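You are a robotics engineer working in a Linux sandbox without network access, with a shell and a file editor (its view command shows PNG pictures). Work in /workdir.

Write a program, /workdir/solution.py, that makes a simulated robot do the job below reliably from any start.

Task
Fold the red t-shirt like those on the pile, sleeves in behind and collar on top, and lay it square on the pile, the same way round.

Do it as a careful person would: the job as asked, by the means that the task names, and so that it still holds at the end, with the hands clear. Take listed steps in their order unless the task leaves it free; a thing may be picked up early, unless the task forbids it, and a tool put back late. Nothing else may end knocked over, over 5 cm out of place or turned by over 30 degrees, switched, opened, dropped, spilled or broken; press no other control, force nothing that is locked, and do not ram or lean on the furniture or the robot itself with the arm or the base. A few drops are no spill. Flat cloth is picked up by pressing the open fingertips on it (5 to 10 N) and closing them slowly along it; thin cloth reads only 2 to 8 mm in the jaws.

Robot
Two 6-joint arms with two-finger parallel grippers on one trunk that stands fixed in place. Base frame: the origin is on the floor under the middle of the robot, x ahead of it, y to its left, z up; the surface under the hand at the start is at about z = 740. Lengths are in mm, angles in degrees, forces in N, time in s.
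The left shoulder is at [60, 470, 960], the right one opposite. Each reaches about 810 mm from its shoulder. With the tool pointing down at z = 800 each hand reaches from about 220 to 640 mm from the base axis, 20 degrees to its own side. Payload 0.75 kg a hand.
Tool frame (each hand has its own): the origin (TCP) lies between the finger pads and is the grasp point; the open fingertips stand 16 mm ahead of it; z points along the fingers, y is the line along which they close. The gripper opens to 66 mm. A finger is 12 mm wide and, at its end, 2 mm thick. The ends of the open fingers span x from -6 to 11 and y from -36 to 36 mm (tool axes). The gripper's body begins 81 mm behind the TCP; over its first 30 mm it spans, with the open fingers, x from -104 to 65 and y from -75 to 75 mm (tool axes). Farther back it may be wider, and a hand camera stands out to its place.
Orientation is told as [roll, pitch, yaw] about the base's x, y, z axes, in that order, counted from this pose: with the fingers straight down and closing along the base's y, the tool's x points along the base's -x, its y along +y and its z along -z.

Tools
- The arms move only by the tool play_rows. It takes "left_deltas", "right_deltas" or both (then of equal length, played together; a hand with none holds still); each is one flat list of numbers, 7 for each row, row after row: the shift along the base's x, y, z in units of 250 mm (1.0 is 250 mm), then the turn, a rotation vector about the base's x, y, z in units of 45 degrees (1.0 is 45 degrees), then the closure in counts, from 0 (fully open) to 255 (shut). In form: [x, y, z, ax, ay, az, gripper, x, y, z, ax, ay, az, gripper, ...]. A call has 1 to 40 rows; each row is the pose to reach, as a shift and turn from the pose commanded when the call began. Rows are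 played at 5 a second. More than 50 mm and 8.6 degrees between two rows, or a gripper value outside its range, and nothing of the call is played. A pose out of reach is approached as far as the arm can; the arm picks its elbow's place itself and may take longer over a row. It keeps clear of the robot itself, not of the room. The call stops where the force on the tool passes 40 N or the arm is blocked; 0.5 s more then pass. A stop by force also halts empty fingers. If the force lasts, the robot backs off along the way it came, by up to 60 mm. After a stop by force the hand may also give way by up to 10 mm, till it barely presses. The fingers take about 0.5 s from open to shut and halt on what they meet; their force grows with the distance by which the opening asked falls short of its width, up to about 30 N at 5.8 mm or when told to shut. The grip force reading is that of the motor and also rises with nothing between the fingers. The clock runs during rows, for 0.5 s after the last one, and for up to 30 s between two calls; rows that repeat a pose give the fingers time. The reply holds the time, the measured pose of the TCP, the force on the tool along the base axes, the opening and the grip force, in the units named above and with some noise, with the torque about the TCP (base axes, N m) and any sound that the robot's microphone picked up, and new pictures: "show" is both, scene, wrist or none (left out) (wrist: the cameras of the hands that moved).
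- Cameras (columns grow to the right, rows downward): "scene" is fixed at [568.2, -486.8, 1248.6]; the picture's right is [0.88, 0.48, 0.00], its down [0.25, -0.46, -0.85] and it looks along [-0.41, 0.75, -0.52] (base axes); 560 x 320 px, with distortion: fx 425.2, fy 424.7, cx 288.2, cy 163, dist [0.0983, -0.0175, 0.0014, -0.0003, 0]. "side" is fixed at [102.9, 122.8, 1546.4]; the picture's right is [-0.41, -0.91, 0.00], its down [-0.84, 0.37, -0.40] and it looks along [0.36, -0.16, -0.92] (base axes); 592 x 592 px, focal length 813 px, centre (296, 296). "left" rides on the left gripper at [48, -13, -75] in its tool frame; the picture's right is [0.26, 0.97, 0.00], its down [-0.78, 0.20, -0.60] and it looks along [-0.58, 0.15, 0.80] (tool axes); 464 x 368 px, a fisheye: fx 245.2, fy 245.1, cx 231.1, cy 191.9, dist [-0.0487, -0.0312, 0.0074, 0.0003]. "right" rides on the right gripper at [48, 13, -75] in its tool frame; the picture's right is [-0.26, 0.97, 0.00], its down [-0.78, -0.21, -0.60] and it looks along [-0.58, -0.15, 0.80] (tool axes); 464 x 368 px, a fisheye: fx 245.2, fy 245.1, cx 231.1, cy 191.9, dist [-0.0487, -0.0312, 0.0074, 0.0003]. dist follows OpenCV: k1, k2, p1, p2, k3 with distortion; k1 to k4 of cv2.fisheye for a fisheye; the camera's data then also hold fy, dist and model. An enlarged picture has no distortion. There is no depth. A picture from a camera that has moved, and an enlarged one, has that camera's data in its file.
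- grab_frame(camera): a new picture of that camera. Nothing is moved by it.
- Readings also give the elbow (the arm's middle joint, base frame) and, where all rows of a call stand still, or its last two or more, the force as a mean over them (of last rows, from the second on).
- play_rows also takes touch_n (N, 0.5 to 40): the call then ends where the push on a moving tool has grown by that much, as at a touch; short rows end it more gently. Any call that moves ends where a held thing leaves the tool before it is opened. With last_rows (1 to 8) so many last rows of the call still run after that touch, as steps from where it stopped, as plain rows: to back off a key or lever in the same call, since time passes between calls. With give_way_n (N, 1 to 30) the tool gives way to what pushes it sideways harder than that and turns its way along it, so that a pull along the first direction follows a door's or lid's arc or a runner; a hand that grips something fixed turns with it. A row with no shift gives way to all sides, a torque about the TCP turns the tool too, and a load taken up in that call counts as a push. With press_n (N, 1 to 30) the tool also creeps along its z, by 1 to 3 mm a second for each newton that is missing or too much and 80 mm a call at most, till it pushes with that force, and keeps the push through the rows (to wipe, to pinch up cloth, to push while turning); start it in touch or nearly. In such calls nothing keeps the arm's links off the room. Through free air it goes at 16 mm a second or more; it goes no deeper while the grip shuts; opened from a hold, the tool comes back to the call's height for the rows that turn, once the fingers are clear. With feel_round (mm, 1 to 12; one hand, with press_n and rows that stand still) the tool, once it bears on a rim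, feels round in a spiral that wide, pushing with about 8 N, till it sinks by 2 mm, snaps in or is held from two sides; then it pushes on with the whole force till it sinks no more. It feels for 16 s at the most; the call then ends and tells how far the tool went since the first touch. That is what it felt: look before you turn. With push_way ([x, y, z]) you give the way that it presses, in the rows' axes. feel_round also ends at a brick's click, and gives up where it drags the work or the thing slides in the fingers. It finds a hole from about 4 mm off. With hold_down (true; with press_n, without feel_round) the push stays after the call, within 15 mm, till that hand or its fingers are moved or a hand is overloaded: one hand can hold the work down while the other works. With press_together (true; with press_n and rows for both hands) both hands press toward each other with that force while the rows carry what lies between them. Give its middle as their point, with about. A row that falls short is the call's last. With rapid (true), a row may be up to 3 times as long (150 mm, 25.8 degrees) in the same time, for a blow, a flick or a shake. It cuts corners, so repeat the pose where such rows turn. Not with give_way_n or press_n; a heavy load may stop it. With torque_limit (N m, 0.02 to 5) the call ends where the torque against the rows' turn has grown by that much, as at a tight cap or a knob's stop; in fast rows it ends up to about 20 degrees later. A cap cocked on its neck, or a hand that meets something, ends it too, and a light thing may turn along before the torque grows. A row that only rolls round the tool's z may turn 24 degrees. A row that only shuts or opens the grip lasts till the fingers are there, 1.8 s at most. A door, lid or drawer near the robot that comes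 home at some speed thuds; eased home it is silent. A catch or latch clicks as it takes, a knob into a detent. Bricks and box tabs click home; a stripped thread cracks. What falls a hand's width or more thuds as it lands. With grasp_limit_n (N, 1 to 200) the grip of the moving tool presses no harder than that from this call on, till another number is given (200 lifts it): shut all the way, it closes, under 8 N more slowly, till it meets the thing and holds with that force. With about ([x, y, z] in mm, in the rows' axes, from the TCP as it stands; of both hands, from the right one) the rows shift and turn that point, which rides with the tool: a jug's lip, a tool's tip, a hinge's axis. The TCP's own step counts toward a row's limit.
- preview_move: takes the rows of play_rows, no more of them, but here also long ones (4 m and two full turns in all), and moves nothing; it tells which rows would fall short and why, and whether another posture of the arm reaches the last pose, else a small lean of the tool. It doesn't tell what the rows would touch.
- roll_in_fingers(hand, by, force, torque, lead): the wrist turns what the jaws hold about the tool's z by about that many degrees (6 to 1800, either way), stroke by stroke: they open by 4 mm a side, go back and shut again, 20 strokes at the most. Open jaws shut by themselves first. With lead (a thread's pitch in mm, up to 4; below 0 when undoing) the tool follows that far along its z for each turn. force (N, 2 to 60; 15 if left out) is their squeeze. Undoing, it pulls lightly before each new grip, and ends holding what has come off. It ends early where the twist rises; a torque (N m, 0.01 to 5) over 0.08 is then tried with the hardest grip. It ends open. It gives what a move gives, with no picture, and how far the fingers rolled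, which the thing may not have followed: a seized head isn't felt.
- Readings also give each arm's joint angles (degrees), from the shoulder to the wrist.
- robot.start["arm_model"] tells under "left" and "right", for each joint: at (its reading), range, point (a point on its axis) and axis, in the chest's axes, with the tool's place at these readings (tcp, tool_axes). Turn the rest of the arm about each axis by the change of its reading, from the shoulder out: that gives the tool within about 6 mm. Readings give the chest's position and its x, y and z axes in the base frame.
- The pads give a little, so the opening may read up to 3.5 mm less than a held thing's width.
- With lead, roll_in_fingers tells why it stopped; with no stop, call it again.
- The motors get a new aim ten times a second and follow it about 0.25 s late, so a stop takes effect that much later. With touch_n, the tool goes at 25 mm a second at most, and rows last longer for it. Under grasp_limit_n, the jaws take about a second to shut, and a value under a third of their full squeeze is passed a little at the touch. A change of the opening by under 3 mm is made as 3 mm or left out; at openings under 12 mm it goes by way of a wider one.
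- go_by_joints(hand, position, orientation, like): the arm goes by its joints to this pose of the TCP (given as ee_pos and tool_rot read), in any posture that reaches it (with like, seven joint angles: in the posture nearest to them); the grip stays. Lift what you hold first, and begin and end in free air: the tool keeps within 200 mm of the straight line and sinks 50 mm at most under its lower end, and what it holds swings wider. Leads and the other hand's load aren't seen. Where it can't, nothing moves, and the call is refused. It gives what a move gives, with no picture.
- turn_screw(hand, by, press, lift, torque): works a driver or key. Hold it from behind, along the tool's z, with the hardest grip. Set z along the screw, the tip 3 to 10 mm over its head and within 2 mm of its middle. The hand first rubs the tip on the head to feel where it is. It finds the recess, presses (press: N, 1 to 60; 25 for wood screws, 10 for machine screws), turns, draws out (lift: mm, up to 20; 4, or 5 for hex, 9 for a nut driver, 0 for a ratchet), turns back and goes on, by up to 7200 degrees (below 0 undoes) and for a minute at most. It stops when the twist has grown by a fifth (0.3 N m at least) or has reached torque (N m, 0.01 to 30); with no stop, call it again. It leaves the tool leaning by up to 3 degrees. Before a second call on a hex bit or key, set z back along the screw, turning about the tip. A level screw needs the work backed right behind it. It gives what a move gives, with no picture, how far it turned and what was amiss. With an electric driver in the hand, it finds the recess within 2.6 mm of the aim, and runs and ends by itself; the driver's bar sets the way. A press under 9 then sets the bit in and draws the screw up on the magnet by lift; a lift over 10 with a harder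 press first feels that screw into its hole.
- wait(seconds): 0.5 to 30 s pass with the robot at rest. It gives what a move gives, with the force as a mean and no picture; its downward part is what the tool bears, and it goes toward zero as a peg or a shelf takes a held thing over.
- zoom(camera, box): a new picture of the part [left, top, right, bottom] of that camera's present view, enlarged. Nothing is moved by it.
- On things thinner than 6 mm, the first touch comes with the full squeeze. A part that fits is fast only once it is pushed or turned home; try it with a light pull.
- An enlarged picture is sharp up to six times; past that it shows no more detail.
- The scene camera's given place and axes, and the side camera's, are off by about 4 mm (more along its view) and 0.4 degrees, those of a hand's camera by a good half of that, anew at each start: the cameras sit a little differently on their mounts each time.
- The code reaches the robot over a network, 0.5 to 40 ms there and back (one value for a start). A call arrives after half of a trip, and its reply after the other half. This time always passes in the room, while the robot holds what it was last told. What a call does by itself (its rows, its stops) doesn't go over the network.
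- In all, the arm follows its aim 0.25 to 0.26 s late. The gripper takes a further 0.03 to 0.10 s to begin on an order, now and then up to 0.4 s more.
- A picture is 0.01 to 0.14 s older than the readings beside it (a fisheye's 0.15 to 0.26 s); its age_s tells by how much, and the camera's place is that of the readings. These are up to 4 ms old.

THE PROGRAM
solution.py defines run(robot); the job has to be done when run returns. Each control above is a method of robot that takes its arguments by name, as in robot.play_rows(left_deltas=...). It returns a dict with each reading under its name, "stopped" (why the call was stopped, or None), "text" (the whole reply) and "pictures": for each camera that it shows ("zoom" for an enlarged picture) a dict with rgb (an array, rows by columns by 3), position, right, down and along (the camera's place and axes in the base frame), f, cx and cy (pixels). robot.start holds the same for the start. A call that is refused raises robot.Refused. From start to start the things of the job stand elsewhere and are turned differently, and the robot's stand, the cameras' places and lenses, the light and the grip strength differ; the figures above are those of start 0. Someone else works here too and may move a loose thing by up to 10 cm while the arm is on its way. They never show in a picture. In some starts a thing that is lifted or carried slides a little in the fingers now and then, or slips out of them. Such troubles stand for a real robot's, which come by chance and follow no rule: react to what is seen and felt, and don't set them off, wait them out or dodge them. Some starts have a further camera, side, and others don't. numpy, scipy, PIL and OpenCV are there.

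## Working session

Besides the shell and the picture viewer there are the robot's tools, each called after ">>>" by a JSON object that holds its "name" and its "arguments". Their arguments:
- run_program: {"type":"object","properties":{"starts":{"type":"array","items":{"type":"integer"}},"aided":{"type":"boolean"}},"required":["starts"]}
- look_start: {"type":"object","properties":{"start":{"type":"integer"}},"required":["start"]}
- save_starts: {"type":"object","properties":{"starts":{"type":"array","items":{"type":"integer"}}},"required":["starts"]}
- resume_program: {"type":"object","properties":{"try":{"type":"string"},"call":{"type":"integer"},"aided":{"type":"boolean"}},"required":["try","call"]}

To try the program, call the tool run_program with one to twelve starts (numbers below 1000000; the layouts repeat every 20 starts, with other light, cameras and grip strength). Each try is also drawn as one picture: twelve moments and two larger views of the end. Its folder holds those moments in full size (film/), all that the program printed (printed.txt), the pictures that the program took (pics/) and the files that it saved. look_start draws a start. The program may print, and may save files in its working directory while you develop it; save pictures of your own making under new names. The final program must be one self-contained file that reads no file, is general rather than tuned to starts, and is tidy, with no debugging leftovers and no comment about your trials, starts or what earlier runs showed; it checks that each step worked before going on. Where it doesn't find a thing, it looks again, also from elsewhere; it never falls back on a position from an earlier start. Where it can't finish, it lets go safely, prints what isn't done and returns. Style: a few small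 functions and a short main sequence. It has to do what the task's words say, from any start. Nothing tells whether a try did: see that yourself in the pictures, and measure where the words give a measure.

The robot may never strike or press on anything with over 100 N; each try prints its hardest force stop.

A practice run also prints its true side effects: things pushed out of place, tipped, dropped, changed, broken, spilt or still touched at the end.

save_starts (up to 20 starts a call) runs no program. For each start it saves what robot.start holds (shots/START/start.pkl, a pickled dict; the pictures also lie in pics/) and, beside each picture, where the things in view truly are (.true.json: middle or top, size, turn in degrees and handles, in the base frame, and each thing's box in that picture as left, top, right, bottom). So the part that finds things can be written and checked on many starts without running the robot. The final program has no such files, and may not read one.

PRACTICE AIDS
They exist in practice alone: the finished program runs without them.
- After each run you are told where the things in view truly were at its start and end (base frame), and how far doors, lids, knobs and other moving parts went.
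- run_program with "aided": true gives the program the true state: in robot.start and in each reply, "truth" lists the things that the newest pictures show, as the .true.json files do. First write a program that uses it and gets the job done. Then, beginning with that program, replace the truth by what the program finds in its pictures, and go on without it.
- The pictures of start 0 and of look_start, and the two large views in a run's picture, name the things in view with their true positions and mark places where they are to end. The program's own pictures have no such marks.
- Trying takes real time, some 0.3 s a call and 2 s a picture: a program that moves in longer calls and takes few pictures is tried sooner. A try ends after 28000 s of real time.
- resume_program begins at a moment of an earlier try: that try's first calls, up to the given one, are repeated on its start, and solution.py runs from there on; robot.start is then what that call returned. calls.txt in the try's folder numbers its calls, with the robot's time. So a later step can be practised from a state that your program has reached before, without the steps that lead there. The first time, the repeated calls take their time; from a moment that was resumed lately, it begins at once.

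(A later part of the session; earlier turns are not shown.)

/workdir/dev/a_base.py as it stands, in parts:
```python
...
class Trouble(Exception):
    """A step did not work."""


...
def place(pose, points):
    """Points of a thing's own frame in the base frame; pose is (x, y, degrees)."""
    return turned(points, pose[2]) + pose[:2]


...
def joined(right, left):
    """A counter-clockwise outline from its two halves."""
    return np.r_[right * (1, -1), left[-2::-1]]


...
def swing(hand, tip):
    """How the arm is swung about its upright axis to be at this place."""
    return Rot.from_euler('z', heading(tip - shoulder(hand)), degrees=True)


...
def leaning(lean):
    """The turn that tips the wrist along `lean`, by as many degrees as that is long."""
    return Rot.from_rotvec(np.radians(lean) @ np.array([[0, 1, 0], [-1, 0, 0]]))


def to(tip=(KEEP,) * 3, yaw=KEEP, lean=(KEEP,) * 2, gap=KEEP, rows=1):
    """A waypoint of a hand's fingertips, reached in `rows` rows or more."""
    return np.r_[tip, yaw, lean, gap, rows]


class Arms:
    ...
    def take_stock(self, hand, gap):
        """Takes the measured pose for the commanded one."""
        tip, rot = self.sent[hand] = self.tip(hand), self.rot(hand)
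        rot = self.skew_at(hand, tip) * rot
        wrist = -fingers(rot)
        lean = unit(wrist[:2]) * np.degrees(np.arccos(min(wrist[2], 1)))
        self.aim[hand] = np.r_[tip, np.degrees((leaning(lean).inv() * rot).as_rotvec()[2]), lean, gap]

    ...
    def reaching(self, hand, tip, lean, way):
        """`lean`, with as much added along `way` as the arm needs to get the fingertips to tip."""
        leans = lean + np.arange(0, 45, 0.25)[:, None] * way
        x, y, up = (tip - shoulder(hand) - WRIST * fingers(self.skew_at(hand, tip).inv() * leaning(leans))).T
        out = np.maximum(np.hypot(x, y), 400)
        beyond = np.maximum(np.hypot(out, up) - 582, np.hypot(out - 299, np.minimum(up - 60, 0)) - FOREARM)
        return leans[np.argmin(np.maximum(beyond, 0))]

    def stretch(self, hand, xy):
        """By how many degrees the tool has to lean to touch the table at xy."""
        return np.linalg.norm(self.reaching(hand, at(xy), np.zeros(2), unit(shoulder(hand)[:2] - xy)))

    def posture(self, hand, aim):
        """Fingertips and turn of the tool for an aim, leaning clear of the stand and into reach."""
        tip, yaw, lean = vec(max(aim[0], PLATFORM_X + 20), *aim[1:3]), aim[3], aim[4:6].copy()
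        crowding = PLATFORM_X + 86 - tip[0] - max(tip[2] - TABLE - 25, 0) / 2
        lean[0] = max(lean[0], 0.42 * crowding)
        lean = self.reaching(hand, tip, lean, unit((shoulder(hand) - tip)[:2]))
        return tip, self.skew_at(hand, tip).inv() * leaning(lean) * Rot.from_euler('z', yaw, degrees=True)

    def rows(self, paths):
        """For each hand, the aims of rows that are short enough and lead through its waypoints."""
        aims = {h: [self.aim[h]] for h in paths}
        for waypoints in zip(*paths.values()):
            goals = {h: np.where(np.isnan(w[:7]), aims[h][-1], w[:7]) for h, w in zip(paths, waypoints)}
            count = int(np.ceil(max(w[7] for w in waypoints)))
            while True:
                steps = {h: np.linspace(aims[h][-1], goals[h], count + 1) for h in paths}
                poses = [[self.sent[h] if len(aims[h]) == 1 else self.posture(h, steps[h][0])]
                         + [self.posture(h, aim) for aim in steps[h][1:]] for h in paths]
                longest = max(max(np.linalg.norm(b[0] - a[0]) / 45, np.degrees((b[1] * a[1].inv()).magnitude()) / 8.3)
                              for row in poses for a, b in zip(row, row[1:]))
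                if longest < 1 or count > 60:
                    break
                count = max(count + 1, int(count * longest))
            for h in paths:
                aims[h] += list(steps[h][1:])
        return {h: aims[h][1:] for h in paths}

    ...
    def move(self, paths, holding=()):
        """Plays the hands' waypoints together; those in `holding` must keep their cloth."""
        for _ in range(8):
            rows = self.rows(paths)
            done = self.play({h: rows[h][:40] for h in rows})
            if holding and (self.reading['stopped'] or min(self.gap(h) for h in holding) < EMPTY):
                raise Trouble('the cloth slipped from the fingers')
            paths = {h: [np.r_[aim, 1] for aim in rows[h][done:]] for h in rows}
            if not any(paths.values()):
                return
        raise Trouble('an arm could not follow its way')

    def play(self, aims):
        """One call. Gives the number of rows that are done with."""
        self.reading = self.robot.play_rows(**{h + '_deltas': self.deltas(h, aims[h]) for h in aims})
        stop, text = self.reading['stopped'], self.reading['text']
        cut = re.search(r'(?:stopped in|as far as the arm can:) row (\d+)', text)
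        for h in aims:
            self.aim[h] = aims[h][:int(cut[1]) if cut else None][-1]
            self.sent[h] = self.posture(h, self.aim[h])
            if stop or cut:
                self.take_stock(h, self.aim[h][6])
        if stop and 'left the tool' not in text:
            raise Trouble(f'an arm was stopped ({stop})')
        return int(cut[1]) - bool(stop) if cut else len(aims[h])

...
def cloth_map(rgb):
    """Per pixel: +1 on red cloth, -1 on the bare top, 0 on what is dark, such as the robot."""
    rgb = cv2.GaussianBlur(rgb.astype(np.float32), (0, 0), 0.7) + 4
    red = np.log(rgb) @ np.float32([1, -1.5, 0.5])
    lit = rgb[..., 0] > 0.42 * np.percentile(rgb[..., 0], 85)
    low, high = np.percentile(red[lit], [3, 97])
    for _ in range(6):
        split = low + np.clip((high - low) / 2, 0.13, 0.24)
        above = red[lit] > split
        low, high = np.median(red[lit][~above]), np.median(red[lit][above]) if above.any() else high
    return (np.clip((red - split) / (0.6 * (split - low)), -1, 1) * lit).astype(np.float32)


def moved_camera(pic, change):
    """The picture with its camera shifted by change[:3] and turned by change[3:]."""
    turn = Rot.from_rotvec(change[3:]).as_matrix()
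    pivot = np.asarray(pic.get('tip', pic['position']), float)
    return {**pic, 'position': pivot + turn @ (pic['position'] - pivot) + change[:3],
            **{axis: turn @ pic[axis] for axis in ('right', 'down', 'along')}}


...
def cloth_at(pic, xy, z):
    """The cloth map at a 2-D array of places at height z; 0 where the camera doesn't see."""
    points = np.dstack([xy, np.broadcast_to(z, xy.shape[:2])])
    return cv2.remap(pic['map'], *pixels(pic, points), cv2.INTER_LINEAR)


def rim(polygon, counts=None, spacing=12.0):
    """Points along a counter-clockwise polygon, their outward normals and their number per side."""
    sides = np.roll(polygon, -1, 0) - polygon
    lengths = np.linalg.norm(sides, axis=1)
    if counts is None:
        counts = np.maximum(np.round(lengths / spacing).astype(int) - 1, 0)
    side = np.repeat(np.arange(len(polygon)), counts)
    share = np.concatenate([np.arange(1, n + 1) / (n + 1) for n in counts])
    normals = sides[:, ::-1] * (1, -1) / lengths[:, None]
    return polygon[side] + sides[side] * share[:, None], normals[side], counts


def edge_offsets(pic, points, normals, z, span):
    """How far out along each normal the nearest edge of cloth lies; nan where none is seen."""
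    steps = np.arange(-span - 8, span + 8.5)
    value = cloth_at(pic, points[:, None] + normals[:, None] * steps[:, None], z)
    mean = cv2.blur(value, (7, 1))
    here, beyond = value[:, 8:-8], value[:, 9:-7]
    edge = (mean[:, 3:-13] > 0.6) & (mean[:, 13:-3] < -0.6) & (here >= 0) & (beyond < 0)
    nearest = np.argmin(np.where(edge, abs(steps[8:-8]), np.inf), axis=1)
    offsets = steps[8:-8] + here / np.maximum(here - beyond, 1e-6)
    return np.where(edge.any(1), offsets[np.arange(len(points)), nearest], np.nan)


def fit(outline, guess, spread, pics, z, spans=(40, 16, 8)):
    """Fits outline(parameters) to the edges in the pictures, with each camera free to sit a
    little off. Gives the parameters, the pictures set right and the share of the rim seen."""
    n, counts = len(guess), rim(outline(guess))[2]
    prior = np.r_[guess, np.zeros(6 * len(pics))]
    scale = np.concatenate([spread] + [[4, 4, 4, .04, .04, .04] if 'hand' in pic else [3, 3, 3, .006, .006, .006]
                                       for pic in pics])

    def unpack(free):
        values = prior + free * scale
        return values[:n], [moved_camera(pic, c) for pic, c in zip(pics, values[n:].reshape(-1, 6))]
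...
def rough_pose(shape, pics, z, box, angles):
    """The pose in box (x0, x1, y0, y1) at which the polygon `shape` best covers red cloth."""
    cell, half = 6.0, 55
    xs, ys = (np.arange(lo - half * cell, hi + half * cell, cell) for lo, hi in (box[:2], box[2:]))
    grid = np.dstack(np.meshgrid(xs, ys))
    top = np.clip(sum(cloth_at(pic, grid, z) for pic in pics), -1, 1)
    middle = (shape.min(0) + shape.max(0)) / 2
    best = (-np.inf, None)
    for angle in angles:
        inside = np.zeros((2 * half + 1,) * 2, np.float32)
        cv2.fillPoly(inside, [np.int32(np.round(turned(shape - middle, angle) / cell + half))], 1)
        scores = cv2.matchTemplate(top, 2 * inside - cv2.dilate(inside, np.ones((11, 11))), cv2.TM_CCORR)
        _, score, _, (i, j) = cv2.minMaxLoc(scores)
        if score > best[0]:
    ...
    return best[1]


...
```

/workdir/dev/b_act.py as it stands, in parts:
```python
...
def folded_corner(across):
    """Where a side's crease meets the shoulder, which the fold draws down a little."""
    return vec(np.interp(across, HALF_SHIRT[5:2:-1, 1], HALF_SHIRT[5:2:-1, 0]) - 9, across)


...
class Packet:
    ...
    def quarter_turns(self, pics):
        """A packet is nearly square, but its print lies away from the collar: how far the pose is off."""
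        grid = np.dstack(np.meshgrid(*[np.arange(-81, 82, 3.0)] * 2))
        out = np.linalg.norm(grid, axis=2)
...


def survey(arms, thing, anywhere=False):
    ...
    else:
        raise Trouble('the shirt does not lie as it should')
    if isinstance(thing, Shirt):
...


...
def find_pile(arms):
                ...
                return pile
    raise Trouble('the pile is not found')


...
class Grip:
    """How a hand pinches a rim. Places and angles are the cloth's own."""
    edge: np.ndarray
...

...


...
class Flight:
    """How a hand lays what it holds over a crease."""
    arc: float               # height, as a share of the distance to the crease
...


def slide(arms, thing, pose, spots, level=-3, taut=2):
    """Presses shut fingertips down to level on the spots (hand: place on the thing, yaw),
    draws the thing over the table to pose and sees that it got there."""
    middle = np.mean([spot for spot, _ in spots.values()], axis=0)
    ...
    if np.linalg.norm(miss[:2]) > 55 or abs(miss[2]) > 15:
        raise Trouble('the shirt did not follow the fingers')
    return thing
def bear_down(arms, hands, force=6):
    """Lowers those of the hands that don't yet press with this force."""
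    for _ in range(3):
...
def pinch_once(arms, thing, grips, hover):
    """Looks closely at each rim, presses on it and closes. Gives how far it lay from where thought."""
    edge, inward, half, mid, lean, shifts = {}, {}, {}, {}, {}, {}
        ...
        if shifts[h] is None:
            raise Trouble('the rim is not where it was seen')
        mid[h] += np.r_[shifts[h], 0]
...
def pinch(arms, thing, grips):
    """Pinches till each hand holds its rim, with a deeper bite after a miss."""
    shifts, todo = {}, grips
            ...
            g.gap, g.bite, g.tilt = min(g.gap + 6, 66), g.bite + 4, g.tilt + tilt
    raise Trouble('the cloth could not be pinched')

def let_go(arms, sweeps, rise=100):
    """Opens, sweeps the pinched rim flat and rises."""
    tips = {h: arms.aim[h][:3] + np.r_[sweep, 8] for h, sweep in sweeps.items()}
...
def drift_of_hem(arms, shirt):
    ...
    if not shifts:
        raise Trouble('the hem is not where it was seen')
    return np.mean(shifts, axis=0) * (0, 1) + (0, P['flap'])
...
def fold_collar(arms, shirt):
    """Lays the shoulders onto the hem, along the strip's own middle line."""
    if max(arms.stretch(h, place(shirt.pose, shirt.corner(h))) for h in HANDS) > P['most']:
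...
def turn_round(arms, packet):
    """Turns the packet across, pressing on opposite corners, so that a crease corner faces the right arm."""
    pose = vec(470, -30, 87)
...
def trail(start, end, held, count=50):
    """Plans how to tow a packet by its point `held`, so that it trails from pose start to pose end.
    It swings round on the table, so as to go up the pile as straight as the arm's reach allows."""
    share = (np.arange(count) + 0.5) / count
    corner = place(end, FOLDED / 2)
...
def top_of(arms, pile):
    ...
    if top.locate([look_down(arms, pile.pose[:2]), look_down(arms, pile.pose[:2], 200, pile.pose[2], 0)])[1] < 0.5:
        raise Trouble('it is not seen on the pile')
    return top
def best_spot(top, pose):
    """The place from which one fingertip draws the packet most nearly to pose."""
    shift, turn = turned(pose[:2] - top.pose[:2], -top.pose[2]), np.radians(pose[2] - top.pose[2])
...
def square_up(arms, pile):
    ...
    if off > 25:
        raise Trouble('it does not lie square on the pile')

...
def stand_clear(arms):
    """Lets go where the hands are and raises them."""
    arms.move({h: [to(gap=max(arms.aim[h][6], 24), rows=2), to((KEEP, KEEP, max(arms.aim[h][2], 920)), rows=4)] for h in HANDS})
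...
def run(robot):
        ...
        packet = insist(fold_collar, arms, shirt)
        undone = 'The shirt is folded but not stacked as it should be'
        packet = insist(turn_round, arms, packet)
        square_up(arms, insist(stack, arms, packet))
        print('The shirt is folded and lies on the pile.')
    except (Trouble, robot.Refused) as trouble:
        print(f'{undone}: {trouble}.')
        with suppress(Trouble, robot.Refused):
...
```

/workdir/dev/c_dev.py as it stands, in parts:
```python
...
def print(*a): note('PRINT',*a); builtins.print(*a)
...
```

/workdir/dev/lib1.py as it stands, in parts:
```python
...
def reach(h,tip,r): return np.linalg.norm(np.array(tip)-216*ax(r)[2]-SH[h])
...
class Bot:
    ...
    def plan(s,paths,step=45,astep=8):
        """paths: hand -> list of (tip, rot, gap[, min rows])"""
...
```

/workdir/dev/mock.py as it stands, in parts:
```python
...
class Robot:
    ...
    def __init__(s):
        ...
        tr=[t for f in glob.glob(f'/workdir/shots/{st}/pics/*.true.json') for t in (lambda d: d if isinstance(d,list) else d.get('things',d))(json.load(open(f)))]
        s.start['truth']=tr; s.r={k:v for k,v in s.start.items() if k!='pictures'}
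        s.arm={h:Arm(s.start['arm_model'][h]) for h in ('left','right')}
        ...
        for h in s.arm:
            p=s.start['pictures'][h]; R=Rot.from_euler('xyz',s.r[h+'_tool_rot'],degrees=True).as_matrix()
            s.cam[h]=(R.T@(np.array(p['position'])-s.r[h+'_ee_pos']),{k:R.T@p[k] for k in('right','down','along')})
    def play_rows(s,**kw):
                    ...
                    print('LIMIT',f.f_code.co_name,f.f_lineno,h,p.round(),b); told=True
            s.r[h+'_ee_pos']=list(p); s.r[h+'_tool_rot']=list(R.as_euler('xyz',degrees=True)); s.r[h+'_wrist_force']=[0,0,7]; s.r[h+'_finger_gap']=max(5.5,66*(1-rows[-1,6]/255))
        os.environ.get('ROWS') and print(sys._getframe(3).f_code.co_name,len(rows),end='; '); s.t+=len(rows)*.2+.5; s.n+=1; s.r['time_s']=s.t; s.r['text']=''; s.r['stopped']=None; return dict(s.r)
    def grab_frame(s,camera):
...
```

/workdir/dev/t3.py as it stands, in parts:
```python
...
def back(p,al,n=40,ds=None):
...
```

```bash
cd /workdir/dev; cat > final.py <<'EOF'
"""Folds the T-shirt that lies face down on the table and lays it on the pile.

Both sides go onto the back and the shoulders onto the hem. The packet is then turned, towed by
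a corner up onto the pile and nudged square. Lengths are in mm, angles in degrees, forces in N.
"""
import re
from contextlib import suppress
from dataclasses import dataclass

import cv2
import numpy as np
from scipy.optimize import least_squares
from scipy.spatial.transform import Rotation as Rot

HANDS = ('left', 'right')
SIDE = {'left': 1, 'right': -1}
OTHER = {'left': 'right', 'right': 'left'}
UP = np.array([0.0, 0.0, 1.0])
KEEP = np.nan                              # in a waypoint: as it is

TABLE, PILE_HEIGHT = 741.0, 59.0
STAND_X, STAND_Z = 180.0, 832.0            # upper front edge of the robot's own stand
FINGERS_DOWN = Rot.from_matrix(np.diag([-1.0, 1.0, -1.0]))
TIP, WRIST, FOREARM = 16.0, 216.0, 292.0   # TCP to fingertips, fingertips to wrist, wrist to elbow
REACH = 582.0                              # shoulder to wrist, at the most
ELBOW_OUT, ELBOW_UP = 299.0, 60.0          # shoulder to elbow, at its lowest
EMPTY = 0.6                                # fingers that read less hold nothing

# Half the outline of a T-shirt, hem to neck: (along from the hem, across from the middle).
HALF_SHIRT = np.array([(0, 166), (265, 166), (247, 205), (343, 260), (407, 143), (444, 50), (436, 29), (433, 0)], float)
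# The same for a folded one, from its middle, and its length and width.
HALF_FOLDED = np.array([(-114.5, 84), (92, 94.5), (114.5, 48), (106, 28), (103, 0)])
FOLDED = np.array([229.0, 189.0])
SQUARE = np.array([(-1, -1), (1, -1), (1, 1), (-1, 1)])
SIDE_CREASE, CROSS_CREASE = 81.0, 216.0    # where it is folded: from its middle line, from its hem
TRAILING = 158.0                           # a towed packet swings about a point this far behind the hand
GYRATION = 78.0                            # radius at which a packet's friction resists turning
TOLERANCE = 25.0                           # of a neat packet's size and edges


class Trouble(Exception):
    """A step did not work."""


# ---------------------------------------------------------------- geometry

def vec(*values):
    return np.array(values, float)


def norm(v):
    return np.linalg.norm(v, axis=-1)


def unit(v):
    return v / (norm(v) + 1e-9)


def at(xy, height=0.0):
    return vec(xy[0], xy[1], TABLE + height)


def heading(v):
    return np.degrees(np.arctan2(v[1], v[0]))


def wrapped(angle):
    return (angle + 180) % 360 - 180


def turned(v, angle):
    c, s = np.cos(np.radians(angle)), np.sin(np.radians(angle))
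    return np.asarray(v, float) @ np.array([[c, s], [-s, c]])


def mirrored(v, way):
    return v - 2 * way * (v @ way)


def place(pose, points):
    """Points of a thing's own frame in the base frame; pose is (x, y, degrees)."""
    return turned(points, pose[2]) + pose[:2]


def joined(right, left):
    """A counter-clockwise outline from its two halves."""
    return np.r_[right * (1, -1), left[-2::-1]]


def rim(polygon, counts=None, spacing=12.0):
    """Points along a counter-clockwise polygon, their outward normals and their number per side."""
    sides = np.roll(polygon, -1, 0) - polygon
    if counts is None:
        counts = np.maximum(np.round(norm(sides) / spacing).astype(int) - 1, 0)
    side = np.repeat(np.arange(len(polygon)), counts)
    share = np.concatenate([np.arange(1, n + 1) / (n + 1) for n in counts])
    normals = sides[:, ::-1] * (1, -1) / norm(sides)[:, None]
    return polygon[side] + sides[side] * share[:, None], normals[side], counts


# ---------------------------------------------------------------- arms

def shoulder(hand):
    return vec(60, 470 * SIDE[hand], 960)


def swing(hand, tip):
    """How the arm is swung about its upright axis to be at this place."""
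    return Rot.from_euler('z', heading(tip - shoulder(hand)), degrees=True)


def fingers(rot):
    return (rot * FINGERS_DOWN).apply([0, 0, 1])


def leaning(lean):
    """The turn that tips the wrist along `lean`, by as many degrees as that is long."""
    return Rot.from_rotvec(np.radians(lean) @ np.array([[0, 1, 0], [-1, 0, 0]]))


def to(tip=(KEEP,) * 3, yaw=KEEP, lean=(KEEP,) * 2, gap=KEEP, rows=1):
    """A waypoint of a hand's fingertips, reached in `rows` rows or more."""
    return np.r_[tip, yaw, lean, gap, rows]


def row_length(start, end):
    """The step between two postures, as a share of what one row may take."""
    return max(norm(end[0] - start[0]) / 45, np.degrees((end[1] * start[1].inv()).magnitude()) / 8.3)


class Arms:
    """Both arms, driven by waypoints. A hand's aim is (fingertips x, y, z, yaw, lean x, y, gap)."""

    def __init__(self, robot):
        self.robot = robot
        self.reading = robot.start
        self.fixed_cameras = [c for c in robot.start['pictures'] if c not in HANDS]
        self.skew = {h: Rot.identity() for h in HANDS}     # true turn of a tool against its reading
        self.sent, self.aim = {}, {}
        for h in HANDS:
            self.take_stock(h, self.gap(h))

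    def rot(self, hand):
        return Rot.from_euler('xyz', self.reading[hand + '_tool_rot'], degrees=True)

    def tip(self, hand):
        return vec(*self.reading[hand + '_ee_pos']) + TIP * fingers(self.rot(hand))

    def gap(self, hand):
        return self.reading[hand + '_finger_gap']

    def push(self, hand):
        return self.reading[hand + '_wrist_force'][2]

    def lag(self, hand):
        return self.tip(hand) - self.aim[hand][:3]

    def skew_at(self, hand, tip):
        return swing(hand, tip) * self.skew[hand] * swing(hand, tip).inv()

    def take_stock(self, hand, gap):
        """Takes the measured pose for the commanded one."""
        tip, rot = self.sent[hand] = self.tip(hand), self.rot(hand)
        rot = self.skew_at(hand, tip) * rot
        wrist = -fingers(rot)
        lean = unit(wrist[:2]) * np.degrees(np.arccos(min(wrist[2], 1)))
        self.aim[hand] = np.r_[tip, np.degrees((leaning(lean).inv() * rot).as_rotvec()[2]), lean, gap]

    def reaching(self, hand, tip, lean, way):
        """`lean`, with as much added along `way` as the arm needs to get the fingertips to tip."""
        leans = lean + np.arange(0, 45, 0.25)[:, None] * way
        x, y, up = (tip - shoulder(hand) - WRIST * fingers(self.skew_at(hand, tip).inv() * leaning(leans))).T
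        out = np.maximum(np.hypot(x, y), 400)
        from_elbow = np.hypot(out - ELBOW_OUT, np.minimum(up - ELBOW_UP, 0))
        beyond = np.maximum(np.hypot(out, up) - REACH, from_elbow - FOREARM)
        return leans[np.argmin(np.maximum(beyond, 0))]

    def stretch(self, hand, xy):
        """By how many degrees the tool has to lean to touch the table at xy."""
        return norm(self.reaching(hand, at(xy), np.zeros(2), unit(shoulder(hand)[:2] - xy)))

    def posture(self, hand, aim):
        """Fingertips and turn of the tool for an aim, leaning clear of the stand and into reach."""
        tip, yaw, lean = vec(max(aim[0], STAND_X + 20), *aim[1:3]), aim[3], aim[4:6].copy()
        crowding = STAND_X + 86 - tip[0] - max(tip[2] - TABLE - 25, 0) / 2
        lean[0] = max(lean[0], 0.42 * crowding)
        lean = self.reaching(hand, tip, lean, unit((shoulder(hand) - tip)[:2]))
        return tip, self.skew_at(hand, tip).inv() * leaning(lean) * Rot.from_euler('z', yaw, degrees=True)

    def rows(self, paths):
        """For each hand, the aims of rows that are short enough and lead through its waypoints."""
        aims = {h: [self.aim[h]] for h in paths}
        for waypoints in zip(*paths.values()):
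            goals = {h: np.where(np.isnan(w[:7]), aims[h][-1], w[:7]) for h, w in zip(paths, waypoints)}
            starts = {h: self.sent[h] if len(aims[h]) == 1 else self.posture(h, aims[h][-1]) for h in paths}
            count = int(np.ceil(max(w[7] for w in waypoints)))
            while True:
                steps = {h: np.linspace(aims[h][-1], goals[h], count + 1)[1:] for h in paths}
                postures = [[starts[h]] + [self.posture(h, aim) for aim in steps[h]] for h in paths]
                longest = max(max(map(row_length, way, way[1:])) for way in postures)
                if longest < 1 or count > 60:
                    break
                count = max(count + 1, int(count * longest))
            for h in paths:
                aims[h] += list(steps[h])
        return {h: aims[h][1:] for h in paths}

    def deltas(self, hand, aims):
        tip0, rot0 = self.sent[hand]
        flat = []
        for aim in aims:
            tip, rot = self.posture(hand, aim)
            flat += ((tip - tip0 - TIP * (fingers(rot) - fingers(rot0))) / 250).tolist()
            flat += (np.degrees((rot * rot0.inv()).as_rotvec()) / 45).tolist()
            flat.append(int(round(255 * (1 - np.clip(aim[6], 0, 66) / 66))))
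        return flat

    def play(self, aims):
        """One call. Gives the number of rows that are done with."""
        self.reading = self.robot.play_rows(**{h + '_deltas': self.deltas(h, aims[h]) for h in aims})
        stop, text = self.reading['stopped'], self.reading['text']
        cut = re.search(r'(?:stopped in|as far as the arm can:) row (\d+)', text)
        played = int(cut[1]) if cut else max(map(len, aims.values()))
        for h in aims:
            self.aim[h] = aims[h][:played][-1]
            self.sent[h] = self.posture(h, self.aim[h])
            if stop or cut:
                self.take_stock(h, self.aim[h][6])
        if stop and 'left the tool' not in text:
            raise Trouble(f'an arm was stopped ({stop})')
        return played - bool(stop and cut)

    def move(self, paths, holding=()):
        """Plays the hands' waypoints together; those in `holding` must keep their cloth."""
        for _ in range(8):
            rows = self.rows(paths)
            done = self.play({h: rows[h][:40] for h in rows})
            if holding and (self.reading['stopped'] or min(map(self.gap, holding)) < EMPTY):
                raise Trouble('the cloth slipped from the fingers')
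            paths = {h: [np.r_[aim, 1] for aim in rows[h][done:]] for h in rows}
            if not any(paths.values()):
                return
        raise Trouble('an arm could not follow its way')

    def picture(self, camera):
        pic = dict(self.robot.grab_frame(camera=camera)['pictures'][camera])
        if camera in HANDS:
            pic.update(hand=camera, tip=self.tip(camera))
            pic = moved_camera(pic, np.r_[0, 0, 0, self.skew_at(camera, pic['tip']).as_rotvec()])
        pic['map'] = cloth_map(pic['rgb'])
        return pic

    def learn_skew(self, pic, true_pic):
        """Takes a tool's true turn from a picture of its camera that has been set right."""
        hand, frame = pic['hand'], swing(pic['hand'], pic['tip'])
        change = Rot.from_matrix(camera_axes(true_pic).T @ camera_axes(pic))
        self.skew[hand] = frame.inv() * change * frame * self.skew[hand]


# ---------------------------------------------------------------- seeing

def cloth_map(rgb):
    """Per pixel: +1 on red cloth, -1 on the bare top, 0 on what is dark, such as the robot."""
    rgb = cv2.GaussianBlur(rgb.astype(np.float32), (0, 0), 0.7) + 4
    red = np.log(rgb) @ np.float32([1, -1.5, 0.5])
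    lit = rgb[..., 0] > 0.42 * np.percentile(rgb[..., 0], 85)
    low, high = np.percentile(red[lit], [3, 97])
    for _ in range(6):
        split = low + np.clip((high - low) / 2, 0.13, 0.24)
        above = red[lit] > split
        low, high = np.median(red[lit][~above]), np.median(red[lit][above]) if above.any() else high
    return (np.clip((red - split) / (0.6 * (split - low)), -1, 1) * lit).astype(np.float32)


def camera_axes(pic):
    return np.array([pic['right'], pic['down'], pic['along']], float)


def moved_camera(pic, change):
    """The picture with its camera shifted by change[:3] and turned by change[3:]."""
    turn = Rot.from_rotvec(change[3:]).as_matrix()
    pivot = np.asarray(pic.get('tip', pic['position']), float)
    return {**pic, 'position': pivot + turn @ (pic['position'] - pivot) + change[:3],
            **{axis: turn @ pic[axis] for axis in ('right', 'down', 'along')}}


def pixels(pic, points):
    """Columns and rows of these points; outside the picture if out of view or behind the stand."""
    x, y, z = np.moveaxis((points - pic['position']) @ camera_axes(pic).T, -1, 0)
    off_axis = np.hypot(x, y) + 1e-9
    angle = np.arctan2(off_axis, z)
    if pic.get('model') == 'fisheye':
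        scale = angle * np.polyval([*pic['dist'][3::-1], 1], angle ** 2) / off_axis
        x, y, seen = x * scale, y * scale, angle < 1.05
    else:
        k1, k2, p1, p2, k3 = pic.get('dist', np.zeros(5))
        x, y, seen = x / np.maximum(z, 1), y / np.maximum(z, 1), angle < 0.85
        r2 = x * x + y * y
        scale = np.polyval([k3, k2, k1, 1], r2)
        x, y = (x * scale + 2 * p1 * x * y + p2 * (r2 + 2 * x * x),
                y * scale + 2 * p2 * x * y + p1 * (r2 + 2 * y * y))
    eye_x, _, eye_z = pic['position']
    over_stand = points[..., 0] + (eye_x - points[..., 0]) * (STAND_Z - points[..., 2]) / (eye_z - points[..., 2])
    seen &= (over_stand > STAND_X + 4) | (eye_x > STAND_X)
    u, v = pic['f'] * x + pic['cx'] - 0.5, pic.get('fy', pic['f']) * y + pic['cy'] - 0.5
    return np.where(seen, u, -9).astype(np.float32), v.astype(np.float32)


def cloth_at(pic, xy, z):
    """The cloth map at a 2-D array of places at height z; 0 where the camera doesn't see."""
    points = np.dstack([xy, np.broadcast_to(z, xy.shape[:2])])
    return cv2.remap(pic['map'], *pixels(pic, points), cv2.INTER_LINEAR)


def edge_offsets(pic, points, normals, z, span):
    """How far out along each normal the nearest edge of cloth lies; nan where none is seen."""
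    steps = np.arange(-span - 8, span + 8.5)
    value = cloth_at(pic, points[:, None] + normals[:, None] * steps[:, None], z)
    mean = cv2.blur(value, (7, 1))
    here, beyond = value[:, 8:-8], value[:, 9:-7]
    edge = (mean[:, 3:-13] > 0.6) & (mean[:, 13:-3] < -0.6) & (here >= 0) & (beyond < 0)
    nearest = np.argmin(np.where(edge, abs(steps[8:-8]), np.inf), axis=1)
    offsets = steps[8:-8] + here / np.maximum(here - beyond, 1e-6)
    return np.where(edge.any(1), offsets[np.arange(len(points)), nearest], np.nan)


def edge_rays(pic, points, normals, z, span):
    """Near which of the points an edge is seen, and the rays to it in the camera's own axes."""
    offsets = edge_offsets(pic, points, normals, z, span)
    seen = np.isfinite(offsets)
    hits = np.c_[(points + normals * offsets[:, None])[seen], np.full(seen.sum(), z)]
    return seen, (hits - pic['position']) @ camera_axes(pic).T


def fit(outline, guess, spread, pics, z, spans=(40, 16, 8)):
    """Fits outline(parameters) to the edges in the pictures, with each camera free to sit a
    little off. Gives the parameters, the pictures set right and the share of the rim seen."""
    n, counts = len(guess), rim(outline(guess))[2]
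    prior = np.r_[guess, np.zeros(6 * len(pics))]
    scale = np.r_[spread, np.repeat([(4, 0.04) if 'hand' in pic else (3, 0.006) for pic in pics], 3)]

    def unpack(free):
        values = prior + free * scale
        return values[:n], [moved_camera(pic, change) for pic, change in zip(pics, values[n:].reshape(-1, 6))]

    def misses(free, sightings, noise):
        values, views = unpack(free)
        points, normals, _ = rim(outline(values), counts)
        out = [free]
        for view, (seen, rays) in zip(views, sightings):
            rays, eye = rays @ camera_axes(view), view['position']
            hits = eye[:2] + rays[:, :2] * (z - eye[2]) / rays[:, 2:]
            miss = np.sum((hits - points[seen]) * normals[seen], axis=1) / noise
            out.append(0.5 * miss / (1 + miss ** 2) ** 0.25)
        return np.concatenate(out)

    free = np.zeros(len(prior))
    for span in spans:
        values, views = unpack(free)
        points, normals, _ = rim(outline(values), counts)
        sightings = [edge_rays(view, points, normals, z, span) for view in views]
        free = least_squares(misses, free, args=(sightings, span / 8), max_nfev=15).x
    return (*unpack(free), np.any([seen for seen, _ in sightings], axis=0).mean())


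def rough_pose(shape, pics, z, box, angles):
    """The pose in box (x0, x1, y0, y1) at which the polygon `shape` best covers red cloth."""
    cell, half = 6.0, 55
    xs, ys = (np.arange(lo - half * cell, hi + half * cell, cell) for lo, hi in (box[:2], box[2:]))
    grid = np.dstack(np.meshgrid(xs, ys))
    top = np.clip(sum(cloth_at(pic, grid, z) for pic in pics), -1, 1)
    middle = (shape.min(0) + shape.max(0)) / 2
    best = (-np.inf, None)
    for angle in angles:
        inside = np.zeros((2 * half + 1,) * 2, np.float32)
        cv2.fillPoly(inside, [np.int32(np.round(turned(shape - middle, angle) / cell + half))], 1)
        scores = cv2.matchTemplate(top, 2 * inside - cv2.dilate(inside, np.ones((11, 11))), cv2.TM_CCORR)
        _, score, _, (i, j) = cv2.minMaxLoc(scores)
        if score > best[0]:
            best = (score, vec(*(grid[j + half, i + half] - turned(middle, angle)), angle))
    return best[1]


def near_shift(pic, polygon, point, z):
    """How far the outline lies, around this point of it, from where it is thought to be; None if unseen."""
    points, normals, _ = rim(polygon, spacing=4)
    near = norm(points - point) < 70
    points, normals, change = points[near], normals[near], np.zeros(3)
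    lever = points - point
    effect = np.c_[normals, np.sum(turned(lever, 90) * normals, axis=1) / 100]
    for span in (25, 10):
        expected = effect @ change
        offsets = expected + edge_offsets(pic, points + normals * expected[:, None], normals, z, span)
        seen = np.isfinite(offsets)
        if seen.sum() < 5:
            return None
        weight = 1 / (1 + (norm(lever[seen]) / 25) ** 2)
        change = least_squares(lambda c: np.r_[(effect[seen] @ c - offsets[seen]) * weight, c / 15],
                               change, loss='soft_l1').x
    return change[:2]


# ---------------------------------------------------------------- the things

def folded_corner(across):
    """Where a side's crease meets the shoulder, which the fold draws down a little."""
    return vec(np.interp(across, HALF_SHIRT[5:2:-1, 1], HALF_SHIRT[5:2:-1, 0]) - 9, across)


class Shirt:
    """The pose of the shirt's hem and, for each folded side, its half width at hem and shoulder."""

    def __init__(self, pose, sides):
        self.pose, self.sides, self.z = pose, sides, TABLE + 1 + 1.5 * len(sides)

    @staticmethod
    def shape(sides):
        halves = {h: HALF_SHIRT for h in HANDS}
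        for h, (hem, top) in sides.items():
            halves[h] = np.array([(0, hem), folded_corner(top), *HALF_SHIRT[5:]])
        return joined(halves['right'], halves['left'])

    def outline(self):
        return place(self.pose, self.shape(self.sides))

    def corner(self, hand):
        return folded_corner(self.sides[hand][1]) * (1, SIDE[hand])

    def locate(self, pics, anywhere=False):
        """Updates pose and shape. Gives the pictures set right and the share of the rim seen."""
        def sides(values):
            return dict(zip(self.sides, values[3:].reshape(-1, 2)))

        angles = self.pose[2] + np.arange(-30, 31, 5) * (2 if anywhere else 1)
        pose = rough_pose(self.shape(self.sides), pics, self.z, (280, 620, -220, 220), angles)
        values, views, seen = fit(lambda v: place(v, self.shape(sides(v))),
                                  np.concatenate([pose, *self.sides.values()]),
                                  np.r_[25, 25, 5, [20, 20] * len(self.sides)], pics, self.z)
        self.pose, self.sides = values[:3], sides(values)
        return views, seen


class Packet:
    """A folded shirt: the pose of its middle, heading for the collar, and its length, width and taper."""

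    def __init__(self, pose, height):
        self.pose, self.size, self.z = pose, vec(*FOLDED, 0), TABLE + height

    @staticmethod
    def shape(size):
        half = HALF_FOLDED * size[:2] / FOLDED
        half[0, 1] += size[2]
        return joined(half, half)

    def outline(self):
        return place(self.pose, self.shape(self.size))

    def locate(self, pics, anywhere=False):
        """Updates pose and size. Gives the pictures set right and the share of the rim seen."""
        (x, y, angle), (far, turn) = self.pose, (190, 45) if anywhere else (70, 25)
        pose = rough_pose(self.shape(self.size), pics, self.z, (x - far, x + far, y - far, y + far),
                          angle + np.arange(-turn, turn + 1, 5))
        views, seen = self.refine(pose, pics)
        quarters = self.quarter_turns(views) if anywhere else 0
        return self.refine(self.pose + (0, 0, 90 * quarters), pics) if quarters else (views, seen)

    def refine(self, pose, pics):
        values, views, seen = fit(lambda v: place(v, self.shape(v[3:])), np.r_[pose, FOLDED, 0],
                                  vec(25, 25, 5, 15, 15, 8), pics, self.z, (24, 12, 8))
        self.pose, self.size = values[:3], values[3:]
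        return views, seen

    def quarter_turns(self, pics):
        """A packet is nearly square, but its print lies away from the collar: how far the pose is off."""
        grid = np.dstack(np.meshgrid(*[np.arange(-81, 82, 3.0)] * 2))
        ring = (norm(grid) > 50) & (norm(grid) < 82)
        printed = sum(cloth_at(pic, place(self.pose, grid), self.z) < 0 for pic in pics) * ring
        middle = np.tensordot(printed, grid) / (printed.sum() + 40)
        return round(heading(-middle) / 90) if norm(middle) > 20 else 0


def survey(arms, thing, anywhere=False):
    """Finds the thing on the table, from a second place if need be, in the shape it should have."""
    pics = []
    for (x, y, z), gap, enough in (((300, 200, 1010), 66, 0.88), ((380, 220, 1000), 0, 0.75)):
        arms.move({h: [to((x, y * SIDE[h], z), 0, (0, 0), gap), to(rows=2)] for h in HANDS})
        pics = pics[:2] + [arms.picture(camera) for camera in (*HANDS, *arms.fixed_cameras)]
        views, seen = thing.locate(pics, anywhere)
        if seen > enough:
            break
    else:
        raise Trouble('the shirt does not lie as it should')
    if isinstance(thing, Shirt):
        for pic, view in zip(pics[:2], views):
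            arms.learn_skew(pic, view)
    return thing


def look_down(arms, xy, height=260, yaw=0, lean=22):
    arms.move({'right': [to(at(xy + vec(3 * lean, 0), height), yaw, (lean, 0), 66), to(rows=2)]})
    return arms.picture('right')


def find_pile(arms):
    """Looks for the pile from place after place beside the shirt, then measures it from close by."""
    for spot in (vec(355, -420), vec(280, -380), vec(450, -500)):
        pile = Packet(vec(*spot, 0), PILE_HEIGHT - 11)
        pics = [look_down(arms, spot)]
        if pile.locate(pics, anywhere=True)[1] > 0.4 and pile.pose[1] < -230:
            pics += [look_down(arms, place(pile.pose, near), height, pile.pose[2], 0)
                     for near, height in (((-60, -60), 110), ((0, 0), 180))]
            if pile.locate(pics)[1] > 0.7:
                return pile
    raise Trouble('the pile is not found')


def top_of(arms, pile):
    """Finds the new shirt on the pile."""
    top, pics = Packet(pile.pose, PILE_HEIGHT + 16), [look_down(arms, pile.pose[:2])]
    for near, height in (((0, 0), 200), ((-30, -30), 260)):
        pics.append(look_down(arms, place(pile.pose, near), height, pile.pose[2], 0))
        if top.locate(pics)[1] > 0.5:
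            return top
    raise Trouble('it is not seen on the pile')


# ---------------------------------------------------------------- handling cloth

@dataclass
class Grip:
    """How a hand pinches a rim. Places and angles are the cloth's own."""
    edge: np.ndarray
    inward: np.ndarray
    yaw: float
    gap: float = 38          # opening of the fingers
    bite: float = 24         # how far inside the rim the inner finger lands
    tilt: float = 4          # lean that sets the outer finger lower
    stay: float = 0          # 0: the fingers close on their middle, 1: on the inner one
    thickness: float = 1     # what a good hold reads at least

    def held(self):
        return self.edge + self.inward * self.bite


@dataclass
class Flight:
    """How a hand lays what it holds over a crease."""
    arc: float               # height, as a share of the distance to the crease
    landing: float           # height at which it lets go
    beyond: float            # how far past the mirror image of the held point it lands
    roundness: float = 1.5   # 1: a peak, 2: an arch
    twist: float = 1         # share of the rim's turn that the hand follows
    lean: tuple = (0, 0)     # of the tool as it lands
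    wide: float = 0          # how far it pulls outward

    def waypoint(self, start, end, radius, yaw, twist, share):
        """The waypoint at this share of the way, from a start in the air to a place on the table."""
        height = radius * self.arc * (1 - abs(2 * share - 1) ** self.roundness)
        tip = start + (at(end, self.landing) - start) * share + UP * height
        return to(tip, yaw + self.twist * twist * share, vec(*self.lean) * share)


def bear_down(arms, hands, force=6):
    """Lowers those of the hands that don't yet press with this force."""
    for _ in range(3):
        light = [h for h in hands if arms.push(h) < force]
        if light:
            arms.move({h: [to(arms.aim[h][:3] - UP * min(force + 3 - arms.push(h), 8), rows=2)] for h in light})


def slide(arms, thing, pose, spots, level=-3, taut=2):
    """Presses shut fingertips down to level on the spots (hand: place on the thing, yaw),
    draws the thing over the table to pose and sees that it got there."""
    middle = np.mean([spot for spot, _ in spots.values()], axis=0)
    start, turn = place(thing.pose, middle), pose[2] - thing.pose[2]
    stroke = place(pose, middle) - start
    stroke += 9 * unit(stroke)             # the arms and the cloth give this much

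    def waypoint(hand, share, height, rows=1):
        spot, yaw = spots[hand]
        spot = spot - middle + unit(spot - middle) * taut * min(1, 6 * share)
        tip = at(start + stroke * share + turned(spot, thing.pose[2] + turn * share), level + height)
        return to(tip, yaw + turn * share, (0, 0), 0, rows)

    shares = np.linspace(0, 1, int(max(norm(stroke) / 16, abs(turn) / 5, 3)) + 1)[1:]
    arms.move({h: [waypoint(h, 0, 110), waypoint(h, 0, 23, 3), waypoint(h, 0, 0, 3), to(),
                   *(waypoint(h, share, 0) for share in shares), to(), waypoint(h, 1, 110, 3)] for h in spots})
    thing.pose = pose
    miss = survey(arms, thing).pose - pose
    if norm(miss[:2]) > 55 or abs(miss[2]) > 15:
        raise Trouble('the shirt did not follow the fingers')
    return thing


def approach(arms, thing, grip, hand):
    """Where the open fingertips touch down, how the tool leans there and how it shifts as it closes."""
    inward, (half, lift) = turned(grip.inward, thing.pose[2]), turned((grip.gap / 2, 0), grip.tilt)
    tip = at(place(thing.pose, grip.held()) - inward * half, lift)
    along = turned(inward, 90)
    along *= np.sign(along @ (shoulder(hand) - tip)[:2])
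    lean = arms.reaching(hand, tip - np.r_[along * 6, 12], -inward * grip.tilt, along)
    return tip, lean, np.r_[inward * half * grip.stay, -0.8 * lift]


def pinch_once(arms, thing, grips, hover):
    """Looks closely at each rim, presses on it and closes. Gives how far it lay from where thought."""
    tip, lean, shut, shifts = {}, {}, {}, {}
    for h, grip in grips.items():
        tip[h], lean[h], shut[h] = approach(arms, thing, grip, h)
    arms.move({h: [to(tip[h] + UP * hover, grip.yaw + thing.pose[2], lean[h], grip.gap),
                   to(tip[h] + UP * (thing.z - TABLE + 35), rows=2), to(rows=2)] for h, grip in grips.items()})
    for h, grip in grips.items():
        shifts[h] = near_shift(arms.picture(h), thing.outline(), place(thing.pose, grip.edge), thing.z)
        if shifts[h] is None:
            raise Trouble('the rim is not where it was seen')
        tip[h][:2] += shifts[h]
    for heights in ((32, 16), (5, -6)):
        lags = {h: np.minimum(arms.lag(h), (np.inf, np.inf, 0)) for h in grips}
        arms.move({h: [to(tip[h] - lags[h] + UP * height, rows=2) for height in heights] for h in grips})
    bear_down(arms, grips)
    arms.move({h: [to(arms.aim[h][:3] + shut[h], gap=0, rows=5), to()] for h in grips})
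    arms.move({h: [to(at(tip[h] + shut[h], 10), rows=2)] for h in grips})
    return shifts


def pinch(arms, thing, grips):
    """Pinches till each hand holds its rim, with a deeper bite after a miss."""
    shifts, todo = {}, grips
    for hover, tilt, last in ((110, -3, False), (60, 6, False), (60, 0, True)):
        shifts.update(pinch_once(arms, thing, todo, hover))
        todo = {h: grip for h, grip in todo.items() if arms.gap(h) < (1 if last else grip.thickness)}
        if not todo:
            return shifts
        for h, grip in todo.items():
            if arms.gap(h) > EMPTY:
                let_go(arms, {h: -25 * turned(grip.inward, thing.pose[2])}, 40)
            grip.gap, grip.bite, grip.tilt = min(grip.gap + 6, 66), grip.bite + 4, grip.tilt + tilt
    raise Trouble('the cloth could not be pinched')


def let_go(arms, sweeps, rise=100):
    """Opens, sweeps the pinched rim flat and rises."""
    tips = {h: arms.aim[h][:3] + np.r_[sweep, 8] for h, sweep in sweeps.items()}
    arms.move({h: [to(gap=min(arms.gap(h) + 20, 66)), to(tip, rows=3), to(tip + UP * rise, lean=(0, 0), rows=3)]
               for h, tip in tips.items()})


def onto_hem(arms, shirt, paths):
    """Flies the first part of the paths, looks where the hem now lies and gives the rest, bent toward it."""
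    flown = round(0.6 * len(paths['left']))
    arms.move({h: paths[h][:flown] for h in HANDS}, holding=HANDS)
    corners = {h: place(shirt.pose, (0, SIDE[h] * shirt.sides[h][0])) for h in HANDS}
    shifts = [near_shift(arms.picture(h), shirt.outline(), corners[h], shirt.z) for h in HANDS]
    aside = [shift[1] for shift in shifts if shift is not None]
    if not aside:
        raise Trouble('the hem is not where it was seen')
    bend = np.zeros_like(paths['left'][flown:])
    bend[:, 1] = np.linspace(0.4, 1, len(bend)) * (np.mean(aside) - 4)     # towing will shear it back by as much
    return {h: paths[h][flown:] + bend for h in HANDS}


def fold(arms, shirt, grips, flights, crease, pose, steps=14, carry=14, guide=None):
    """Pinches two places of the rim, draws the shirt to pose and lays them over the crease, which
    is given as a point and the way across it. A `guide` mends the aim in flight."""
    shifts = pinch(arms, shirt, grips)
    way = turned(crease[1], pose[2])
    pull, over, sweeps = {}, {}, {}
    for h, grip in grips.items():
        flight, inward = flights[h], turned(grip.inward, pose[2])
        radius = (crease[0] - grip.held()) @ crease[1]
        held = place(pose, grip.held() + (0, flight.wide * SIDE[h]))
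        start, end = at(held + shifts[h], carry), held + way * (2 * radius + flight.beyond)
        end += (shifts[h] - shifts[OTHER[h]]) / 4 if guide else shifts[h]
        yaw, twist = grip.yaw + pose[2], 2 * wrapped(heading(way) - heading(inward))
        pull[h] = [to(start, yaw, (0, 0), rows=max(norm(at(start) - arms.aim[h][:3]) / 20, 2))]
        over[h] = np.array([flight.waypoint(start, end, radius, yaw, twist, (i + 1) / steps) for i in range(steps)])
        sweeps[h] = -24 * mirrored(inward, way)
    arms.move(pull, holding=HANDS)
    shirt.pose = pose
    try:
        arms.move(guide(arms, shirt, over) if guide else over, holding=HANDS)
    except Trouble:
        arms.move(pull)
        raise
    let_go(arms, sweeps)


def trail(start, end, held, count=50):
    """Plans how to tow a packet by its point `held`, so that it trails from pose start to pose end.
    It swings round on the table, so as to go up the pile as straight as the arm's reach allows.
    Gives the fingertips' places and the packet's headings."""
    share = (np.arange(count) + 0.5) / count
    corner, drop = place(end, FOLDED / 2), place(end, held - (16, 5))

    def follow(plan):
        length, steer = plan[0] * 100, np.interp(share, np.linspace(0, 1, len(plan) - 1), plan[1:])
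        turns = np.sin(steer) * length / count / TRAILING
        ways = np.radians(start[2] + heading(held)) + np.cumsum(turns) - turns / 2 + steer
        path = place(start, held) + np.cumsum(np.c_[np.cos(ways), np.sin(ways)], axis=0) * length / count
        return path, start[2] + np.degrees(np.cumsum(turns)), np.degrees(steer), length * (share[-1] - share)

    def flaws(plan):
        path, angles, steer, to_go = follow(plan)
        swing_aloft = 5 - 0.1 * (np.interp(-270, -to_go, angles) - end[2])
        overreach = np.maximum(norm(path - shoulder('right')[:2]) - 715, 0)
        sharpness = steer / np.interp(to_go, (220, 400), (17, 62))
        before, aside = turned(path - corner, -end[2] - heading(FOLDED)).T
        corner_cut = np.minimum(aside, 0) * np.exp(-(before / 50) ** 2)
        return np.r_[path[-1] - drop, 2 * (angles[-1] + swing_aloft - end[2]), overreach / 3,
                     3 * np.diff(plan[1:]), plan[0] / 2, sharpness ** 3, corner_cut / 20]

    guesses = [np.r_[length, np.linspace(first, -0.8, 6), -0.4, -0.2, -0.2] for length, first in ((6, 0), (9, 0.8))]
    path, angles, _, to_go = follow(min((least_squares(flaws, g) for g in guesses), key=lambda plan: plan.cost).x)
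    over = to_go[np.argmin(norm(path - corner))]
    heights = np.interp(to_go, (0, over / 2, over + 20, over + 140), (*(PILE_HEIGHT + vec(14, 68, 44)), 14))
    return [at(xy, height) for xy, height in zip(path, heights)], angles


def best_spot(packet, pose):
    """The place from which one fingertip draws the packet most nearly to pose."""
    shift, turn = turned(pose[:2] - packet.pose[:2], -packet.pose[2]), np.radians(pose[2] - packet.pose[2])
    spots = rim(SQUARE * (45, 55) + (10, 0))[0]
    strokes, radii = shift + turn * turned(spots, 90), np.hypot(norm(spots), GYRATION)
    spins = np.sum(turned(spots, 90) * strokes, axis=1) / radii ** 2
    leading = np.sum(spots * strokes, axis=1) / norm(strokes)
    return spots[np.argmin(abs(spins - turn) * radii - leading / 15)]


def nudge(arms, top, pose):
    """Presses one fingertip on the shirt on the pile and draws it, however much the arm gives, to pose."""
    spot = best_spot(top, pose)
    start = place(top.pose, spot)
    stroke = place(pose, spot) - start
    arms.move({'right': [to(at(start, PILE_HEIGHT + 110), pose[2], (0, 0), 0), to(at(start, PILE_HEIGHT + 35), rows=3),
                         to(at(start, PILE_HEIGHT + 6), rows=3), to()]})
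    bear_down(arms, ['right'])
    end = arms.tip('right')[:2] + unit(stroke) * min(norm(stroke) + 7, 28)
    for _ in range(3):
        to_go = end - arms.tip('right')[:2]
        if to_go @ unit(stroke) > 3:
            arms.move({'right': [to(arms.aim['right'][:3] + np.r_[to_go, 0], rows=3), to()]})
    here = arms.tip('right')
    arms.move({'right': [to(here, rows=2), to(here + UP * 100, rows=3)]})


# ---------------------------------------------------------------- the steps

def fold_side(arms, shirt, hand):
    """Slides that hand's side of the shirt into reach of both and folds it, with its sleeve, onto the back."""
    s, other = SIDE[hand], OTHER[hand]
    if shirt.sides:
        slide(arms, shirt, vec(229, -112 * s, 0), {other: (vec(320, -10), 0), hand: (vec(70, -8), 0)})
    else:
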